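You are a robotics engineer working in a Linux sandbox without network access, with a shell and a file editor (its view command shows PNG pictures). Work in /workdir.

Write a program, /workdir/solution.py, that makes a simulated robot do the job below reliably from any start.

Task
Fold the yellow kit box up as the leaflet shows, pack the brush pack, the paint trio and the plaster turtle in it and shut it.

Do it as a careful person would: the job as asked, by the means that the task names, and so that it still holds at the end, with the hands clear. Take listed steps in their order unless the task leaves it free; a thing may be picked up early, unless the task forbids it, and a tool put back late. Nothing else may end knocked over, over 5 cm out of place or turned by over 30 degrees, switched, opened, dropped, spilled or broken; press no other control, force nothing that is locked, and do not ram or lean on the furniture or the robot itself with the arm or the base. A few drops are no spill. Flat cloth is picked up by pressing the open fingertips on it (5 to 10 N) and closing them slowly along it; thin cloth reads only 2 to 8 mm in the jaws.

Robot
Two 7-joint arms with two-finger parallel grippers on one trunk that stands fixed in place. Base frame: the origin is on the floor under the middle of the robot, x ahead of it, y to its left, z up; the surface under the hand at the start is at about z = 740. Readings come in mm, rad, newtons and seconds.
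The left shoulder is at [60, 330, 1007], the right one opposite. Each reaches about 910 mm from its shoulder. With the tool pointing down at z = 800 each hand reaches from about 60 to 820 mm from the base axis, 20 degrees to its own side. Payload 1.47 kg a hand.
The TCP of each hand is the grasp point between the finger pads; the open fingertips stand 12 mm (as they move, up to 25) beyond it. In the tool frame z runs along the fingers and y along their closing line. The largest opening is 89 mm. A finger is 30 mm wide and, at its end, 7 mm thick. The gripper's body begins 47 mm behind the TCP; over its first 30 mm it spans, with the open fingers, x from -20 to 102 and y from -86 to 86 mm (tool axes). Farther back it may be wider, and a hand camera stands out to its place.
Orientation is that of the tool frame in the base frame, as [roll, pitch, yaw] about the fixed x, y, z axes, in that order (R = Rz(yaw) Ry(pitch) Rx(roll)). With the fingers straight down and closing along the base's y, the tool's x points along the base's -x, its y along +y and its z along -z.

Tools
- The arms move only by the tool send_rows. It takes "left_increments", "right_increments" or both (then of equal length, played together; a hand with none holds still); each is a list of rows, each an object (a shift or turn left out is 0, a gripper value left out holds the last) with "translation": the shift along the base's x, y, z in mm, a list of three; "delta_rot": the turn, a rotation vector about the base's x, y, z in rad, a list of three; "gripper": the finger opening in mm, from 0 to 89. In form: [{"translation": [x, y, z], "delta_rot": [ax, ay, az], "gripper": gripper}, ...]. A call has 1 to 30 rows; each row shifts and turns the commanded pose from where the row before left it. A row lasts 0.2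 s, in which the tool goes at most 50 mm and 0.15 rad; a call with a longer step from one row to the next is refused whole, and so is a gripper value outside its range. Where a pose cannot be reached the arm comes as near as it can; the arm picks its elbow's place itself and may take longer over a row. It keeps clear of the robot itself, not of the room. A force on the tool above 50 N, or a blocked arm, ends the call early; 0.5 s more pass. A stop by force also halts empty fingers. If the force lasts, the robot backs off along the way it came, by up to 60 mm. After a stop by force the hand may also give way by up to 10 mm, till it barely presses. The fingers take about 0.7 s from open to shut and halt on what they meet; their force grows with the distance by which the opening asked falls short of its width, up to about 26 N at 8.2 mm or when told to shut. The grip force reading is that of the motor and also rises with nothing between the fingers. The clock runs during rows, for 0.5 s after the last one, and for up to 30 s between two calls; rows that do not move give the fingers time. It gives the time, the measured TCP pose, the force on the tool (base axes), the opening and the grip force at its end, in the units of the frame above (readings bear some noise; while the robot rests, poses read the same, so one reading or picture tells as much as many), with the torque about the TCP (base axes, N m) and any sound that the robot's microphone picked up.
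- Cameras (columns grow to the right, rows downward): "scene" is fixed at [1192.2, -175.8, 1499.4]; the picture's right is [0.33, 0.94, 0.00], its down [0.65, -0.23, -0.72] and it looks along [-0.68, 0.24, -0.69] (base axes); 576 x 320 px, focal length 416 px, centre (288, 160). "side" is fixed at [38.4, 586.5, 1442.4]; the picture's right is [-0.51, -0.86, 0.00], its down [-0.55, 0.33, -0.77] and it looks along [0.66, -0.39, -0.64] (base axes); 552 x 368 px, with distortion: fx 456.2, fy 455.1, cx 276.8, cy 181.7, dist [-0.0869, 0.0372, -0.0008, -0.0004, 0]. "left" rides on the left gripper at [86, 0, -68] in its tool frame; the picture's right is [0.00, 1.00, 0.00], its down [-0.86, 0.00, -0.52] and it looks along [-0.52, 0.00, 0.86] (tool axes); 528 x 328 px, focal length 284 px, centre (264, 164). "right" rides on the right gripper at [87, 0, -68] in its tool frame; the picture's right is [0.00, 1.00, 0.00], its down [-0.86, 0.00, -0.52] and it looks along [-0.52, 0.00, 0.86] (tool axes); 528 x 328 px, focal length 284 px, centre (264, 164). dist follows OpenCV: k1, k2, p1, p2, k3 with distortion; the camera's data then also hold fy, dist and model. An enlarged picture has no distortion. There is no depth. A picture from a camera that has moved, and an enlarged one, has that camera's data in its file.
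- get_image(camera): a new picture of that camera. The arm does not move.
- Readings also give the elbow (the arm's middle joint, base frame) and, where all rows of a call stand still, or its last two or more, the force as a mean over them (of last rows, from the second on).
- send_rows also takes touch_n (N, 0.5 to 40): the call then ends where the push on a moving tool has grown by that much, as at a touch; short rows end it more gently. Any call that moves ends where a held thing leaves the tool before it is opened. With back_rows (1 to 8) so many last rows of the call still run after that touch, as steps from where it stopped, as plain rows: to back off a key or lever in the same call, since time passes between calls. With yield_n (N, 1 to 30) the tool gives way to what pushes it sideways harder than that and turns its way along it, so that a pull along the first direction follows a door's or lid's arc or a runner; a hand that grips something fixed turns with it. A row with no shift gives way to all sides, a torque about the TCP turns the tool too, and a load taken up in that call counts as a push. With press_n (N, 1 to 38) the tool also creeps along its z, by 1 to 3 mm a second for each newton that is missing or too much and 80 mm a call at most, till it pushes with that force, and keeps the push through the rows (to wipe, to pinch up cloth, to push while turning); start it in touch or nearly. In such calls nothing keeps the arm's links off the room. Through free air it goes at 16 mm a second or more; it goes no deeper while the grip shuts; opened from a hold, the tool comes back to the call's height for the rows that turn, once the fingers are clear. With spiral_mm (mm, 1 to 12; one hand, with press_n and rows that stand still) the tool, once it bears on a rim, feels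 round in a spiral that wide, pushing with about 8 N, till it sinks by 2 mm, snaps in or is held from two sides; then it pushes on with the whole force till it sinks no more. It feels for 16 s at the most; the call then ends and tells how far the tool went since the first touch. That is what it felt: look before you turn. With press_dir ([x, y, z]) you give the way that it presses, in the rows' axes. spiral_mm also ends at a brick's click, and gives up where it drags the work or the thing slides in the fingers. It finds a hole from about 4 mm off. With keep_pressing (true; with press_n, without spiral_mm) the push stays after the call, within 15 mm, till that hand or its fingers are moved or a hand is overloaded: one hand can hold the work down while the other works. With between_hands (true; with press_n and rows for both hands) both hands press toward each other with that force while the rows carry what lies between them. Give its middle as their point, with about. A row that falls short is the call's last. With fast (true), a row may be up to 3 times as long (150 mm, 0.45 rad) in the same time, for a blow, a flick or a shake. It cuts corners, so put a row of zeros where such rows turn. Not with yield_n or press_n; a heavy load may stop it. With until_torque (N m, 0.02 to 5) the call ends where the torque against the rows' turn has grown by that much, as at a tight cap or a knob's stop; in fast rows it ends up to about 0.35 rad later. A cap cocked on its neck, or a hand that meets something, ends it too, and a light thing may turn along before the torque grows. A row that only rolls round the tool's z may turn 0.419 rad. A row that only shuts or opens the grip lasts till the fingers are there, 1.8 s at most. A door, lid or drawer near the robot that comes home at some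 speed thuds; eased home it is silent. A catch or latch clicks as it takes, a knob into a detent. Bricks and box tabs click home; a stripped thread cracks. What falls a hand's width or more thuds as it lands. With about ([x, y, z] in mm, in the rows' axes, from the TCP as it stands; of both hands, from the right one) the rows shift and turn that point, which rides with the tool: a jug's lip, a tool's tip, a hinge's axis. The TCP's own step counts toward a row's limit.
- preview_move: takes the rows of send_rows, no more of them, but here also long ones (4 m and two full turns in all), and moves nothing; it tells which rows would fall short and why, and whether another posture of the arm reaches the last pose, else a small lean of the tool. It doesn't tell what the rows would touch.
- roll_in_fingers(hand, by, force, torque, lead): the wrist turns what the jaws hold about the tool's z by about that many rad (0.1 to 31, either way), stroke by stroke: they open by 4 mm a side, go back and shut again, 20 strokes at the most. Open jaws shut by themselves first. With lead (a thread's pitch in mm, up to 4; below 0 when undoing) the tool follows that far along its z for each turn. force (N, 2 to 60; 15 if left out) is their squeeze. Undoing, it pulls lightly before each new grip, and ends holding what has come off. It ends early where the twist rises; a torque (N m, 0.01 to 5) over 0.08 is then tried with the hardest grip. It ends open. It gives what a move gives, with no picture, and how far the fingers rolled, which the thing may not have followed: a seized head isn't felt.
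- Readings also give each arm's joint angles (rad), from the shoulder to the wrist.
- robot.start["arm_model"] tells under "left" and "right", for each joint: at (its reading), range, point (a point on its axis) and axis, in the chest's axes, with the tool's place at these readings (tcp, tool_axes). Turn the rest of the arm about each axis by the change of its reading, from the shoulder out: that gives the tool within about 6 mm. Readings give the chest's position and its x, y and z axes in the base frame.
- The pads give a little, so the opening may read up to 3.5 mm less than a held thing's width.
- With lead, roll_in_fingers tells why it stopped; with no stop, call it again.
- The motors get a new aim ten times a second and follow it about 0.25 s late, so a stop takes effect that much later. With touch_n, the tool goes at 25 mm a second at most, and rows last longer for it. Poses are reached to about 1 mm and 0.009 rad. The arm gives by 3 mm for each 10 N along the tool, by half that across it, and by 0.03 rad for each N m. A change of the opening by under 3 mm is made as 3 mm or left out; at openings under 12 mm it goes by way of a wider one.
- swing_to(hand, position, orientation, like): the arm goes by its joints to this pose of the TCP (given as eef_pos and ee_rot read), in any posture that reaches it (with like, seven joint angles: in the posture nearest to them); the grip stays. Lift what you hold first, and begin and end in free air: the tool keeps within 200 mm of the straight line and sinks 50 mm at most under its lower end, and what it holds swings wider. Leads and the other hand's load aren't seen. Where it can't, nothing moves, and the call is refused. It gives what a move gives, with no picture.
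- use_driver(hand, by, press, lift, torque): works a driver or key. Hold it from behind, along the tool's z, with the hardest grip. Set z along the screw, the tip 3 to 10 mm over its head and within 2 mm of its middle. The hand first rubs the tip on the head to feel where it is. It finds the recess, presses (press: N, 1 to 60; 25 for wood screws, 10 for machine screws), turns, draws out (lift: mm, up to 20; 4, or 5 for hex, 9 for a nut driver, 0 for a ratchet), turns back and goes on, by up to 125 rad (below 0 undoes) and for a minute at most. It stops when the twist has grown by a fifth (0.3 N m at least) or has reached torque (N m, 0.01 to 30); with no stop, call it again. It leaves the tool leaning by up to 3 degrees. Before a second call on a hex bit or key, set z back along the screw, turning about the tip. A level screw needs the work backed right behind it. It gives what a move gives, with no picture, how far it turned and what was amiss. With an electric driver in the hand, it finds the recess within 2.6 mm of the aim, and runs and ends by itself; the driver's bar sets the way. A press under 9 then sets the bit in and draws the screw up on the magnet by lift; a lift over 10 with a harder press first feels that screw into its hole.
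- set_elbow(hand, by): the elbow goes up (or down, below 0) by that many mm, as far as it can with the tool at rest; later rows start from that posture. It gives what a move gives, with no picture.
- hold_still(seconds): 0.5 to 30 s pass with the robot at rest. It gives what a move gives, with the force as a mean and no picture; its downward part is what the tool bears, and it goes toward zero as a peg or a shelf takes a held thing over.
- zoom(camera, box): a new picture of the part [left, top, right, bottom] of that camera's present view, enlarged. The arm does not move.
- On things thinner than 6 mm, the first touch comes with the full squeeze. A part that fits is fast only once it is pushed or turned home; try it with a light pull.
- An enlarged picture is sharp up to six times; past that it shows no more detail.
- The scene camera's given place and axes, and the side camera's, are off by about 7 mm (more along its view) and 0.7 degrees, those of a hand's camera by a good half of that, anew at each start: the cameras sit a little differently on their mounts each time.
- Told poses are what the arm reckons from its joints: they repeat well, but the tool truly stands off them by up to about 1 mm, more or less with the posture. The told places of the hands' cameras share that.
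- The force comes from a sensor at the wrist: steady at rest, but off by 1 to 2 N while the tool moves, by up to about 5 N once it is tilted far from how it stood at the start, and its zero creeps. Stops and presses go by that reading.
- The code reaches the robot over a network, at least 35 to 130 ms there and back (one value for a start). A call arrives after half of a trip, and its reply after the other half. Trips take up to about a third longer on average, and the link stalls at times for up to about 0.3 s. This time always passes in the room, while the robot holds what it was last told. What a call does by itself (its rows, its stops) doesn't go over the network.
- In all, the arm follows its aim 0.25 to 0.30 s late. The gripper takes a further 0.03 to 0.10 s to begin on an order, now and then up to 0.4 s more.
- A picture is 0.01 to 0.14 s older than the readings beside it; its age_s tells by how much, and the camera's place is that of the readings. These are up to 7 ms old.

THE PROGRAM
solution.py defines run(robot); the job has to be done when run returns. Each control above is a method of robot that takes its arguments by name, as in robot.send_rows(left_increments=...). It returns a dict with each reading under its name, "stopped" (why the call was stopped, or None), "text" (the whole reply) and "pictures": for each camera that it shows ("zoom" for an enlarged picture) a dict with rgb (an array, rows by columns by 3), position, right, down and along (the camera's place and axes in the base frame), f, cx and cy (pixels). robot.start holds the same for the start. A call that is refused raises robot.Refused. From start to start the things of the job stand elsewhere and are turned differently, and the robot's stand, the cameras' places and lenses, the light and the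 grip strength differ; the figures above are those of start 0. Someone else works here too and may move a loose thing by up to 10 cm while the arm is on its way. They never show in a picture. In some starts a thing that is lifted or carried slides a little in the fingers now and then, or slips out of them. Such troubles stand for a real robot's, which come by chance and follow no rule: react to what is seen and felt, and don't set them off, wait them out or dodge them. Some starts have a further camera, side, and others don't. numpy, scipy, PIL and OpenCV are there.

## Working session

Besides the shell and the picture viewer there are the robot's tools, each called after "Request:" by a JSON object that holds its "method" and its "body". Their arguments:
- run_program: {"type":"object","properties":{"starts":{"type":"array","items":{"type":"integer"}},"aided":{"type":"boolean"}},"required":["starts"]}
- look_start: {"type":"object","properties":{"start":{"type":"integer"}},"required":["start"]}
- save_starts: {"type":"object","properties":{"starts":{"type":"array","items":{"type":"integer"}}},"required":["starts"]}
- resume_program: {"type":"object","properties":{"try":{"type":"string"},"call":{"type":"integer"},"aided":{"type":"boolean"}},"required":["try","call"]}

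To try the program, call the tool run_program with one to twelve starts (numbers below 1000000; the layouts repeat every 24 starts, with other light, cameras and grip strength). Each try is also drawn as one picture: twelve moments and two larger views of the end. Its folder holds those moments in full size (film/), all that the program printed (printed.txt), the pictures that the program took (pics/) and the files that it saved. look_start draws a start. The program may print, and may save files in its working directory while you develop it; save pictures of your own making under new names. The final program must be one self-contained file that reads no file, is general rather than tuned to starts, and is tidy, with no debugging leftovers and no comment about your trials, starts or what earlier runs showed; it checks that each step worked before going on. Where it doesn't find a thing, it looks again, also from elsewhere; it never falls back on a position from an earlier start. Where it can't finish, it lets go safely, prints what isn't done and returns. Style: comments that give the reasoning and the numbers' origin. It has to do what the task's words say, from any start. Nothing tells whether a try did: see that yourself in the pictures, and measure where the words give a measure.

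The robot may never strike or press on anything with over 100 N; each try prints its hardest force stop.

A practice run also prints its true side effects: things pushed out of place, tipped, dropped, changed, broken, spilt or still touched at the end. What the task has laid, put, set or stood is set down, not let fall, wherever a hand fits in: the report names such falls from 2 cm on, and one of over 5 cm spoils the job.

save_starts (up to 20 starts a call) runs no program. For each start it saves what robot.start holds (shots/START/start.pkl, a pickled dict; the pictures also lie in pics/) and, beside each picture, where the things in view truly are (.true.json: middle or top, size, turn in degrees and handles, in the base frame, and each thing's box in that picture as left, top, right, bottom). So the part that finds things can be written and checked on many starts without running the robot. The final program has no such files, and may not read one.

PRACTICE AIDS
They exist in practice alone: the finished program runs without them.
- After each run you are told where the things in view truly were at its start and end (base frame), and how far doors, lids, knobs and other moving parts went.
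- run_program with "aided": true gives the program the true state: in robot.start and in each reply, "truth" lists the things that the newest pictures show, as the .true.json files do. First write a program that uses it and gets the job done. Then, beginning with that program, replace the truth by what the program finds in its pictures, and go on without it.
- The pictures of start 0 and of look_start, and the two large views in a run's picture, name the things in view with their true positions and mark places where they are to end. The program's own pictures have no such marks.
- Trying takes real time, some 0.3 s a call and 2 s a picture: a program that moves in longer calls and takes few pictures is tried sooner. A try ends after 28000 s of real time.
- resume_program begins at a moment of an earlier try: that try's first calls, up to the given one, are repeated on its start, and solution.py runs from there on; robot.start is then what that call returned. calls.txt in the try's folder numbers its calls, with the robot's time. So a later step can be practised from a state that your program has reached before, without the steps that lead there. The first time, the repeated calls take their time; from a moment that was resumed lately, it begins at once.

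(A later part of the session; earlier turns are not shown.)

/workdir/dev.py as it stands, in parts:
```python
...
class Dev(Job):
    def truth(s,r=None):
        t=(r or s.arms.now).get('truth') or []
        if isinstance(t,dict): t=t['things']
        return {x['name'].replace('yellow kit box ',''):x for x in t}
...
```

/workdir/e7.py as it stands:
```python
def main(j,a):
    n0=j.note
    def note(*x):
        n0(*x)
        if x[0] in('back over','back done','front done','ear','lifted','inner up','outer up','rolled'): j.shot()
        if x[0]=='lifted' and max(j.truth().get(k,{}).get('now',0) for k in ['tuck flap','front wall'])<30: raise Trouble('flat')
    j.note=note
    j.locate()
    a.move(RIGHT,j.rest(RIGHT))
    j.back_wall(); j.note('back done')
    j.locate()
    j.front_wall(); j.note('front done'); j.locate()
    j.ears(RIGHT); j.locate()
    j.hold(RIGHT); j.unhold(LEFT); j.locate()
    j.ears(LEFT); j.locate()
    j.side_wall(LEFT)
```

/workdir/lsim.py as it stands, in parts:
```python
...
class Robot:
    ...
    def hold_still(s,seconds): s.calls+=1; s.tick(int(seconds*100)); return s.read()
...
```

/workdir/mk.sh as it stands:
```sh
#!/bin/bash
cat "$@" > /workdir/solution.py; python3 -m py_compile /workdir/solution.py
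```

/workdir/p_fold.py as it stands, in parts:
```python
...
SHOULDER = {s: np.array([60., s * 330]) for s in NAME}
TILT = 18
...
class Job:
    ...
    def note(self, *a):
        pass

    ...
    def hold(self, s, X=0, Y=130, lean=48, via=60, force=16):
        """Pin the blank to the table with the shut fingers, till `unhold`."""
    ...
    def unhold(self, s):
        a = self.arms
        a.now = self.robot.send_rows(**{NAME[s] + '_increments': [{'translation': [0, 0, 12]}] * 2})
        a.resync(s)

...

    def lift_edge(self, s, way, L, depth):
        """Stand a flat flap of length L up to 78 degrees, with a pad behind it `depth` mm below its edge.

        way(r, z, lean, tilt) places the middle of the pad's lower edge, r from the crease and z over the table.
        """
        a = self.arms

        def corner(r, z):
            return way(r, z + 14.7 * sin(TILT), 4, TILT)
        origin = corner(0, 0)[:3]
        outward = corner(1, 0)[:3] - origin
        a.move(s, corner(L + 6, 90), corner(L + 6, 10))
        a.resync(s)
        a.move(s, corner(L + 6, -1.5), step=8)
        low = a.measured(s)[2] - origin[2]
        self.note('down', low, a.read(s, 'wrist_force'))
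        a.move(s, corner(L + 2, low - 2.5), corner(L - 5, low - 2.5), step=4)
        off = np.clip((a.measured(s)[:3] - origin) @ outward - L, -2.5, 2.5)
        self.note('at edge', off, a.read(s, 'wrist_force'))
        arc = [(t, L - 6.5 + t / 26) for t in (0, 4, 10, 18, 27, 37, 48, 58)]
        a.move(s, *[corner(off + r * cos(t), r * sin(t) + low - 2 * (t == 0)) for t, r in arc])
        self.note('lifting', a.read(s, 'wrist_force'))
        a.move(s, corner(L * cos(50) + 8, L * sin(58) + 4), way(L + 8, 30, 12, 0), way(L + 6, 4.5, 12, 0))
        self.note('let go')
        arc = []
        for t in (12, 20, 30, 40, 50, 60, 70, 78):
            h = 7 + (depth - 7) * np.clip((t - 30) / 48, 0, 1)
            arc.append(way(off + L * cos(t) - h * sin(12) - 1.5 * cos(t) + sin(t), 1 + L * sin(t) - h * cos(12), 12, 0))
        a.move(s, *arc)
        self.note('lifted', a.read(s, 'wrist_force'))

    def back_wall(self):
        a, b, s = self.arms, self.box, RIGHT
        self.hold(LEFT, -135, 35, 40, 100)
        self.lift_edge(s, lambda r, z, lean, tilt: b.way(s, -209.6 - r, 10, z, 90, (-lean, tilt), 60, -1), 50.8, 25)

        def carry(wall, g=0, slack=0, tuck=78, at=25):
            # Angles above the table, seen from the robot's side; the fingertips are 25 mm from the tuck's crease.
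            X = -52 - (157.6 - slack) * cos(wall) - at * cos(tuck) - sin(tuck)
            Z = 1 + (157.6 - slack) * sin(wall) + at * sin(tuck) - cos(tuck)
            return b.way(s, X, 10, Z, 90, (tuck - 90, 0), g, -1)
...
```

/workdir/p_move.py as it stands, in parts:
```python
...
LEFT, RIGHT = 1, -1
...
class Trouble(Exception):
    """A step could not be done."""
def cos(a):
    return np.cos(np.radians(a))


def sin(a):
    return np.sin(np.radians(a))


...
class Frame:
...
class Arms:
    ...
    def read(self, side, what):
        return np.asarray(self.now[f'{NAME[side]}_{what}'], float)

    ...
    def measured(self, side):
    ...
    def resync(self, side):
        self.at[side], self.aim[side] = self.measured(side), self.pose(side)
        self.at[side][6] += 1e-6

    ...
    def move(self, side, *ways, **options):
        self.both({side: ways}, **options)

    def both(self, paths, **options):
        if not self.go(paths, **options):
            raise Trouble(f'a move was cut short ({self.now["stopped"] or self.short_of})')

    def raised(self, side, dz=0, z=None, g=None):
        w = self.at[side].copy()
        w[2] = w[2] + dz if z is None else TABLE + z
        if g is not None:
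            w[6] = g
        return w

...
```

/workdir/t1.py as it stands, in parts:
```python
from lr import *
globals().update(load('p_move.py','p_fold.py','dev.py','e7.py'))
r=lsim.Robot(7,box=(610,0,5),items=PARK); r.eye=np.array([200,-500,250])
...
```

```bash
cd /workdir
python3 - <<'E'
s=open('p_fold.py').read()
i=s.index("    def lift_edge")
s=s[:i]+'''    def lift_edge(self, s, way, L, depth):
        """Stand a flat flap of length L up to 78 degrees, with a pad behind it `depth` mm below its edge.

        way(r, z, lean, tilt) places the middle of the pad's lower edge, r from the crease and z over the table.
        """
        a = self.arms

        def corner(r, z, lean=4, tilt=TILT):
            return way(r, z + 14.7 * sin(tilt), lean, tilt)
        origin = corner(0, 0)[:3]
        outward = corner(1, 0)[:3] - origin
        away = origin[:2] - SHOULDER[s]
        rise = 2.2 * outward[:2] @ away / np.linalg.norm(away)
        a.move(s, corner(L + 6, 90), corner(L + 6, 10))
        a.resync(s)
        a.move(s, corner(L + 6, -1.5), step=8)
        low = a.measured(s)[2] - origin[2]
        self.note('down', low, a.read(s, 'wrist_force'))
        a.move(s, corner(L + 1, low - 2), corner(L - 5.5, low - 2 - rise), step=4)
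        off = np.clip((a.measured(s)[:3] - origin) @ outward - L, -2.5, 2.5)
        self.note('at edge', off, a.read(s, 'wrist_force'))
        arc = [(t, L - 6.5 + t / 26) for t in (0, 4, 10, 18, 27, 37, 48, 58)]
        a.move(s, *[corner(off + r * cos(t), r * sin(t) + low - rise - 1.5 * (t == 0)) for t, r in arc])
        self.note('lifting', a.read(s, 'wrist_force'))
        arc = [corner(L * cos(50) + 8, L * sin(58) + 4), corner(L + 8, 30), corner(L + 6, low + 1), corner(off + L - 4, low + 1)]
        for t in (12, 20, 30, 40, 50, 60, 70, 78):
            h = 7 + (depth - 7) * np.clip((t - 30) / 48, 0, 1)
            lean, squeeze = min(4 + t / 4, 12), max(4 - t / 12, 1.5)
            arc.append(corner(off + (L - squeeze) * cos(t) - h * sin(lean) + sin(t), 1 + L * sin(t) - h * cos(lean),
                              lean, TILT * np.clip((70 - t) / 40, 0, 1)))
        a.move(s, *arc)
        self.note('lifted', a.read(s, 'wrist_force'))

    def wait(self, seconds):
        self.arms.now = self.robot.hold_still(seconds=seconds)

    def back_wall(self):
        a, b, s = self.arms, self.box, RIGHT
        self.hold(LEFT, -135, 30, 40, 100, 28)
        self.lift_edge(s, lambda r, z, lean, tilt: b.way(s, -209.6 - r, 0, z, 90, (-lean, tilt), 60, -1), 50.3, 25)

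        def carry(wall, lid, tuck, g=0, at=25):
            # Angles above the table, seen from the robot's side; the fingertips are 25 mm from the tuck's crease.
            X = -52 - 56.2 * cos(wall) - 101.4 * cos(lid) - at * cos(tuck) - sin(tuck)
            Z = 1 + 56.2 * sin(wall) + 101.4 * sin(lid) + at * sin(tuck) - cos(tuck)
            return b.way(s, X, 0, Z, 90, (tuck - 90, 0), g, -1)
        a.move(s, *[carry(0, 0, 78, g) for g in (45, 30, 15, 0, 0, 0)])
        self.note('pinched', a.read(s, 'wrist_force'), a.read(s, 'grip_width'))
        self.unhold(LEFT)
        a.move(LEFT, b.way(LEFT, -110, 170, 50, 0, (0, 45)))
        self.box = b = Frame(self.work_x, 0, 0)
        a.both({s: [carry(8, 8, 78)], LEFT: [b.way(LEFT, 25, 170, 50, 0, (0, 45))]}, step=25)
        self.hold(LEFT, 25, via=30)
        self.note('pulled', a.read(s, 'wrist_force'))
        a.move(s, *[carry(t, t, 78 + t / 7) for t in range(16, 81, 8)])
        self.note('taut', a.read(s, 'wrist_force'))
        a.move(s, *[carry(t, t, 78 + t / 7) for t in range(72, 7, -8)])
        self.note('back down', a.read(s, 'wrist_force'))
        a.move(s, carry(25, 2, 78), carry(38, 2, 78), carry(50, 5, 78))
        self.note('kinked', a.read(s, 'wrist_force'))
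        a.move(s, *[carry(t, t - 45, 73 + t / 6) for t in range(58, 147, 8)])
        self.note('back over', a.read(s, 'wrist_force'))
        self.wait(5)
        a.move(s, *[carry(t, 60 + (t - 82) * .64, 90) for t in range(138, 81, -8)])
        self.note('back return', a.read(s, 'wrist_force'))
        a.move(s, carry(82, 60, 90, 60) * [1, 1, 1, 1, 1, 1, 1, 0])
        a.move(s, a.raised(s, 45), b.way(s, 80, 120, 220, 90))

    def front_wall(self):
        a, b, s = self.arms, self.box, RIGHT

        def way(r, z, lean=10, tilt=0, g=50):
            return b.way(s, 52 + r, 9, z, 90, (lean, tilt), g, 1)
        self.unhold(LEFT)
        self.hold(LEFT, -15, 35, 48, 70, 28)
        self.lift_edge(s, way, 55, 12)
        self.unhold(LEFT)
        a.move(LEFT, b.way(LEFT, -15, 100, 70, 0, (0, 48)))
        self.hold(LEFT, -25, via=50)
        a.move(s, *[way(44 * cos(t) + sin(t), 1 + 44 * sin(t) - cos(t), 4 + (146 - t) / 10, g=76) for t in range(86, 147, 10)])
        self.note('front over', a.read(s, 'wrist_force'))
        self.wait(5)
        a.move(s, way(-20, 42, g=76), way(18, 44), way(20, 110))

    def ears(self, s):
        a, b = self.arms, self.box

        def way(X, Y, Z=28):
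            return b.way(s, X, Y, Z, 0, (0, 57))
        for end in (-1, 1):
            a.move(s, way(end * 40, 175, 50), way(end * 88, 160, 30), way(end * 88, 120))
            a.move(s, *[way(end * X, Y) for X, Y in ((58, 119), (38, 116), (18, 107), (8, 94), (6, 78), (11, 62), (18, 52))], step=15)
            self.note('ear', end, a.read(s, 'wrist_force'))
            self.wait(3)
            a.move(s, way(end * 6, 70), way(0, 100, 40), way(0, 135, 50))
            self.note('   let go')
        self.note('ears')

    def side_wall(self, s):
        a, b = self.arms, self.box

        def way(Y, Z, lean=4, g=50, tilt=0, pad=-1):
            return b.way(s, 0, Y, Z, 0, (tilt, lean), g, pad)
        self.lift_edge(s, lambda r, z, lean, tilt: way(151.7 + r, z, lean, tilt=tilt), 53.6, 20)

        def carry(t, g=0):
            d = 78 + t * 12 / 90
            mid = (t + d) / 2
            return way(90.8 + 56 * cos(t) + 4.9 * cos(mid) + 33.6 * cos(d) + 1, 1 + 56 * sin(t) + 4.9 * sin(mid) + 32 * sin(d), 90 - d, g)
        a.move(s, *[carry(0, g) for g in (38, 26, 14, 0, 0, 0)])
        self.note('pinched', a.read(s, 'wrist_force'), a.read(s, 'grip_width'))
        a.move(s, *[carry(t) for t in range(9, 91, 9)])
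        self.note('outer up', a.read(s, 'wrist_force'))
'''
open('p_fold.py','w').write(s)
s=open('e7.py').read()
s=s.replace("if x[0] in('back over','back done','front done','ear','lifted','inner up','outer up','rolled')","if x[0] in('back over','back done','front over','front done','ear','ears','outer up','rolled')")
s=s.replace("        if x[0]=='lifted' and max(j.truth().get(k,{}).get('now',0) for k in ['tuck flap','front wall'])<30: raise Trouble('flat')\n","        if x[0]=='lifted' and np.linalg.norm(x[1])<.9: raise Trouble('flat')\n")
open('e7.py','w').write(s)
E
./mk.sh p_move.py p_fold.py dev.py e7.py
```

```text
(no output)
```

Request:
{"method": "resume_program", "body": {"try": "017_start17", "call": 15, "aided": true}}

```text
start 17: the program ran to its end; ended at 173 s after 80 calls; force stops 0; side effects: kit box right inner is still touched; kit box left side is still touched; picture: runs/029_start17/film.png
truly, at the start (base frame, mm): yellow kit box middle [646.0, -32.0, 741.0], turned 113.0 degrees; brush pack middle [734.0, -356.0, 748.0], turned -97.0 degrees; yellow kit box inside top [643.0, -33.0, 742.0], turned 113.0 degrees; paint trio middle [621.0, -321.0, 749.0], turned 135.0 degrees; plaster turtle middle [585.0, 272.0, 749.0], turned 16.0 degrees; yellow kit box right inner wall middle [577.0, 133.0, 741.0], turned to 0.0 degrees (shut 90.0, open 0.0); yellow kit box left lid wing middle [539.0, -189.0, 741.0], turned to 0.0 degrees (shut 90.0, open 0.0); yellow kit box tuck flap middle [430.0, -123.0, 741.0], turned to -0.0 degrees (shut 90.0, open 0.0); yellow kit box right back ear middle [531.0, 40.0, 741.0], turned to 0.0 degrees (shut 90.0, open 0.0); yellow kit box right lid wing middle [459.0, 1.0, 741.0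], turned to 0.0 degrees (shut 90.0, open 0.0); yellow kit box right wall top middle [588.0, 106.0, 741.0], turned to 0.0 degrees (shut 90.0, open 0.0); yellow kit box lid middle [500.0, -94.0, 741.0], turned to -0.0 degrees (shut 90.0, open 0.0); yellow kit box right outer wall middle [600.0, 78.0, 741.0], turned to -0.0 degrees (shut 90.0, open 0.0); yellow kit box left back ear middle [618.0, -164.0, 741.0], turned to 0.0 degrees (shut 90.0, open 0.0); yellow kit box back wall middle [573.0, -63.0, 741.0], turned to -0.0 degrees (shut 90.0, open 0.0); yellow kit box right front ear middle [675.0, 101.0, 741.0], turned to -0.0 degrees (shut 90.0, open 0.0)
truly, at the end (base frame, mm): yellow kit box middle [484.0, 8.0, 744.0], turned 84.0 degrees; brush pack middle [734.0, -356.0, 748.0], turned -97.0 degrees; yellow kit box inside top [480.0, 8.0, 745.0], turned 84.0 degrees; paint trio middle [621.0, -321.0, 749.0], turned 135.0 degrees; plaster turtle middle [585.0, 272.0, 749.0], turned 16.0 degrees; yellow kit box left wall top middle [467.0, -141.0, 741.0], turned to 2.2 degrees (shut 90.0, open 0.0); yellow kit box right inner wall middle [494.0, 100.0, 836.0], turned to 7.3 degrees (shut 90.0, open 0.0); yellow kit box left inner wall middle [464.0, -170.0, 742.0], turned to -0.0 degrees (shut 90.0, open 0.0); yellow kit box left outer wall middle [471.0, -110.0, 741.0], turned to 1.9 degrees (shut 90.0, open 0.0); yellow kit box right wall top middle [494.0, 100.0, 806.0], turned to -4.3 degrees (shut 90.0, open 0.0); yellow kit box right outer wall middle [494.0, 99.0, 776.0], turned to 85.6 degrees (shut 90.0, open 0.0); yellow kit box left back ear middle [397.0, -95.0, 754.0], turned to 1.4 degrees (shut 90.0, open 0.0); yellow kit box left front ear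 middle [546.0, -111.0, 753.0], turned to 1.4 degrees (shut 90.0, open 0.0); yellow kit box right front ear middle [571.0, 109.0, 760.0], turned to -1.5 degrees (shut 90.0, open 0.0); yellow kit box right back ear middle [421.0, 126.0, 761.0], turned to -1.5 degrees (shut 90.0, open 0.0); yellow kit box right lid wing middle [366.0, 122.0, 820.0], turned to 0.7 degrees (shut 90.0, open 0.0)
truly, parts that move: yellow kit box right inner wall turns from 90 (shut) to 0 (open) degrees: 0 at the start, 0 to 60.1 on the way, 7.3 at the end; yellow kit box left lid wing turns from 90 (shut) to 0 (open) degrees: 0 at the start, 0 to 0.2 on the way, 0.2 at the end; yellow kit box tuck flap turns from 90 (shut) to 0 (open) degrees: -0 at the start, -34.5 to 77.8 on the way, 5.1 at the end; yellow kit box right back ear turns from 90 (shut) to 0 (open) degrees: 0 at the start, -1.8 to 0.3 on the way, -1.5 at the end; yellow kit box right lid wing turns from 90 (shut) to 0 (open) degrees: 0 at the start, 0 to 0.9 on the way, 0.7 at the end; yellow kit box right wall top turns from 90 (shut) to 0 (open) degrees: 0 at the start, -4.3 to 13 on the way, -4.3 at the end; yellow kit box lid turns from 90 (shut) to 0 (open) degrees: -0 at the start, -0 to 52.4 on the way, 25.1 at the end; yellow kit box right outer wall turns from 90 (shut) to 0 (open) degrees: -0 at the start, -1 to 85.6 on the way, 85.6 at the end
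0.1] | B=8 RT=2 Tk=71 box=509,1,0,0,0
63 kinked [-9.7 -5.   3.6] | B=18 RT=2 Tk=62 box=515,3,1,1,1
66 back over [-0.6  0.3  1.6] | B=80 RT=2 Lid=52 Tk=-34 box=515,3,0,1,0
   shot B=80 RT=2 Lid=52 Tk=-34 box=515,3,0,1,0
74 back return [ 1.   0.6 -2.1] | B=49 RT=2 Lid=25 Tk=16 box=514,3,1,1,0
77 back done | B=40 RT=2 Lid=26 box=514,3,0,0,0
   shot B=40 RT=2 Lid=26 box=514,3,0,0,0
82 hold [-4.2  0.5 32.6] [ 0.1 -0.4  0.1] | B=40 Lid=26 box=513,3,0,1,0
85 down 0.9222455324409111 [-0.7 -0.3  2.5] | B=40 Lid=26 box=513,3,0,1,0
86 at edge -0.1531596387068248 [4.8 0.4 3. ] | B=40 Lid=26 box=513,3,0,1,0
89 lifting [4.6 0.2 2.6] | F=53 B=40 Lid=26 box=513,3,0,0,0
92 lifted [ 1.7 -0.2  0.3] | F=77 B=40 Lid=26 box=513,3,0,0,0
98 hold [-1.6 -0.4 17.8] [-0.3 -1.   0. ] | F=36 B=37 box=482,7,0,-7,0
100 front over [ 0.4 -0.4  0. ] | F=36 B=37 box=482,7,0,-7,0
   shot F=36 B=37 box=482,7,0,-7,0
107 front done | F=36 B=37 Lid=25 box=482,7,0,-7,0
   shot F=36 B=37 Lid=25 box=482,7,0,-7,0
115 ear -1 [-0.5 -0.2 -0.1] | LBe=-2 B=30 box=484,8,0,-7,0
   shot LBe=-2 B=30 box=484,8,0,-7,0
121    let go | LBe=-2 box=484,8,0,-7,0
127 ear 1 [-0.8 -0.1 -0.6] | LFe=-2 LBe=-2 F=30 box=484,8,0,-7,0
   shot LFe=-2 LBe=-2 F=30 box=484,8,0,-7,0
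131    let go | LFe=-2 LBe=-2 box=484,8,0,-7,0
131 ears | LFe=-2 LBe=-2 box=484,8,0,-7,0
   shot LFe=-2 LBe=-2 box=484,8,0,-7,0
135 hold [-4.7 -0.5 19.8] [-0.3 -0.7  0.2] | LFe=-2 LBe=-2 box=484,8,0,-7,0
141 ear -1 [ 0.   0.4 -0.2] | LFe=-2 RBe=-2 B=30 LT=2 box=484,8,0,-7,0
   shot LFe=-2 RBe=-2 B=30 LT=2 box=484,8,0,-7,0
147    let go | LFe=-2 RBe=-2 LT=2 box=484,8,0,-7,0
153 ear 1 [ 0.1  0.2 -0.4] | LFe=-2 RFe=-2 RBe=-2 F=28 LT=2 box=484,8,0,-7,0
   shot LFe=-2 RFe=-2 RBe=-2 F=28 LT=2 box=484,8,0,-7,0
158    let go | LFe=-2 RFe=-2 RBe=-2 LT=2 box=484,8,0,-7,0
158 ears | LFe=-2 RFe=-2 RBe=-2 LT=2 box=484,8,0,-7,0
   shot LFe=-2 RFe=-2 RBe=-2 LT=2 box=484,8,0,-7,0
162 down 0.962463027284798 [-1.9  0.5  6.3] | LFe=-2 RFe=-2 RBe=-2 LT=2 box=484,8,0,-7,0
163 at edge -0.23987733358936936 [0.7 6.  4.3] | LFe=-2 RFe=-2 RBe=-2 LT=2 box=484,8,0,-7,0
166 lifting [-0.3  4.7  4.7] | LFe=-2 RFe=-2 RBe=-2 LT=2 RT=10 RI=46 box=484,8,0,-6,0
169 lifted [0.2 1.1 0.1] | LFe=-2 RFe=-2 RBe=-2 LT=2 RO=7 RT=13 RI=54 box=484,8,0,-6,0
170 pinched [ 0.7 -4.6 -0.3] 2.0 | RFe=-2 RBe=-2 LT=2 RO=5 RT=11 RI=60 box=484,8,1,-6,1
173 outer up [ 1.2  1.1 -0.3] | RFe=-2 RBe=-2 LO=2 LT=2 RO=86 RT=-4 RI=7 box=484,8,3,-6,2
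   shot RFe=-2 RBe=-2 LO=2 LT=2 RO=86 RT=-4 RI=7 box=484,8,3,-6,2
```

```bash
cd /workdir; ls; cat p_move.py
```

```text
__pycache__
dev.py
e1.py
e10.py
e11.py
e2.py
e3.py
e4.py
e5.py
e6.py
e7.py
e8.py
e9.py
lib.py
lr.py
lsim.py
mk.sh
ortho.py
p_fold.py
p_move.py
pics
runs
sheet.py
shots
solution.py
start0
t1.py
t2.py
tl.py
v
import re

import numpy as np
import cv2
from scipy.spatial.transform import Rotation as Rot

LEFT, RIGHT = 1, -1
NAME = {LEFT: 'left', RIGHT: 'right'}
TABLE = 740.0
CARD = 1.8


class Trouble(Exception):
    """A step could not be done."""


def cos(a):
    return np.cos(np.radians(a))


def sin(a):
    return np.sin(np.radians(a))


def wrap(a):
    return (a + 180) % 360 - 180


def turn2(v, a):
    v = np.asarray(v, float)
    return v @ np.array([[cos(a), sin(a)], [-sin(a), cos(a)]])


def fingertip(g):
    """How far the fingertips stand beyond the TCP: they ride on 55 mm links."""
    return np.sqrt(55 ** 2 - (g / 2 - 9) ** 2) - 29.8


def attitude(az, lean):
    return Rot.from_rotvec(np.radians([-lean[1], lean[0], 0])) * Rot.from_euler('xz', [180, az], degrees=True)


def tcp_of(w):
    """A way point is [x, y, z, az, lean x, lean y, opening, pad]."""
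    R = attitude(w[3], w[4:6])
    return w[:3] - R.apply([0, w[7] * w[6] / 2, fingertip(w[6])]), R


class Frame:
    def __init__(self, x=0., y=0., yaw=0.):
        self.xy, self.yaw = np.array([x, y], float), float(yaw)

    def out(self, p):
        return self.xy + turn2(p, self.yaw)

    def into(self, p):
        return turn2(np.asarray(p, float) - self.xy, -self.yaw)

    def way(self, side, X, Y, Z, az=0, lean=(0, 0), g=0, pad=0):
        return np.array([*self.out([X, side * Y]), TABLE + Z, side * az + self.yaw,
                         *turn2([lean[0], side * lean[1]], self.yaw), g, side * pad])


ROOM = Frame()


class Arms:
    def __init__(self, robot):
        self.robot, self.now = robot, robot.start
        self.at, self.aim = {}, {}
        for side in NAME:
            self.at[side] = np.array([0, 0, 0, side * 45, 0, 0, self.read(side, 'grip_width'), 0.])
            self.resync(side)

    def read(self, side, what):
        return np.asarray(self.now[f'{NAME[side]}_{what}'], float)

    def pose(self, side):
        return self.read(side, 'eef_pos'), Rot.from_euler('xyz', self.read(side, 'ee_rot'))

    def measured(self, side):
        p, R = self.pose(side)
        w = self.at[side].copy()
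        up = -R.apply([0, 0, 1])
        w[4:6] = up[:2] * np.degrees(np.arccos(np.clip(up[2], -1, 1))) / max(np.hypot(*up[:2]), 1e-9)
        x = (Rot.from_rotvec(np.radians([w[5], -w[4], 0])) * R).apply([1, 0, 0])
        w[3] += wrap(np.degrees(np.arctan2(x[1], x[0])) - w[3])
        w[:3] = p + R.apply([0, w[7] * w[6] / 2, fingertip(w[6])])
        return w

    def resync(self, side):
        self.at[side], self.aim[side] = self.measured(side), self.pose(side)
        self.at[side][6] += 1e-6

    def go(self, paths, step=45, turn=8, carrying=False, **options):
        tracks = {s: [] for s in paths}
        for i in range(max(len(p) for p in paths.values())):
            legs = {s: (tracks[s][-1] if tracks[s] else self.at[s], p[min(i, len(p) - 1)]) for s, p in paths.items()}
            n = 1
            while True:
                cut = {s: np.linspace(a, b, n + 1) for s, (a, b) in legs.items()}
                if all(self.short(c, step, turn) for c in cut.values()):
                    break
                n += 1
            for s in paths:
                tracks[s] += list(cut[s][1:])
        done, count = 0, len(next(iter(tracks.values())))
        while done < count:
            rows = {NAME[s] + '_increments': [self.row(s, w) for w in track[done:done + 30]] for s, track in tracks.items()}
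            self.now = self.robot.send_rows(**rows, **options)
            self.short_of = [f'{k}: {v}' for k, v in self.now.items() if 'reach' in k]
            stop = self.now['stopped'] or ''
            if stop or self.short_of:
                for s in NAME if stop else paths:
                    self.resync(s)
                if carrying or 'held thing' not in stop:
                    return False
                # Card that slides off the fingers counts as a lost load: go on with the row that was broken off.
                done += max(int(re.search(r'row (\d+)', stop).group(1)) - 1, 1)
                print('resume', done)
                return done >= count or self.go({s: track[done:] for s, track in tracks.items()}, step + 1, turn + .2, **options)
            done += 30
        return True

    def row(self, side, w):
        p, R = tcp_of(w)
        row = {'translation': (p - self.aim[side][0]).tolist(), 'delta_rot': (R * self.aim[side][1].inv()).as_rotvec().tolist()}
        if w[6] != self.at[side][6]:
            row['gripper'] = round(float(w[6]), 2)
        self.at[side], self.aim[side] = w, (p, R)
        return row

    @staticmethod
    def short(ways, step, turn):
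        poses = [tcp_of(w) for w in ways]
        return np.abs(ways[1, 3:6] - ways[0, 3:6]).max() < 30 and all(
            np.linalg.norm(q[0] - p[0]) <= step and np.degrees((q[1] * p[1].inv()).magnitude()) <= turn
            for p, q in zip(poses, poses[1:]))

    def swing(self, side, way):
        p, R = tcp_of(way)
        self.now = self.robot.swing_to(hand=NAME[side], position=p.tolist(), orientation=R.as_euler('xyz').tolist(),
                                       like=[0, -0.2, 0, 1.9, 0, 1.3, 0])
        self.at[side], self.aim[side] = np.r_[way[:6], self.at[side][6:]], (p, R)
        self.at[side][:3] = p + R.apply([0, 0, fingertip(self.at[side][6])])

    def move(self, side, *ways, **options):
        self.both({side: ways}, **options)

    def both(self, paths, **options):
        if not self.go(paths, **options):
            raise Trouble(f'a move was cut short ({self.now["stopped"] or self.short_of})')

    def raised(self, side, dz=0, z=None, g=None):
        w = self.at[side].copy()
        w[2] = w[2] + dz if z is None else TABLE + z
        if g is not None:
            w[6] = g
        return w

    def grip(self, side, g):
        """Work the fingers with the TCP at rest."""
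        self.now = self.robot.send_rows(**{NAME[side] + '_increments': [{'gripper': float(g)}]})
        w, (p, R) = self.at[side].copy(), self.aim[side]
        w[6] = g
        w[:3] = p + R.apply([0, w[7] * g / 2, fingertip(g)])
        self.at[side] = w
```

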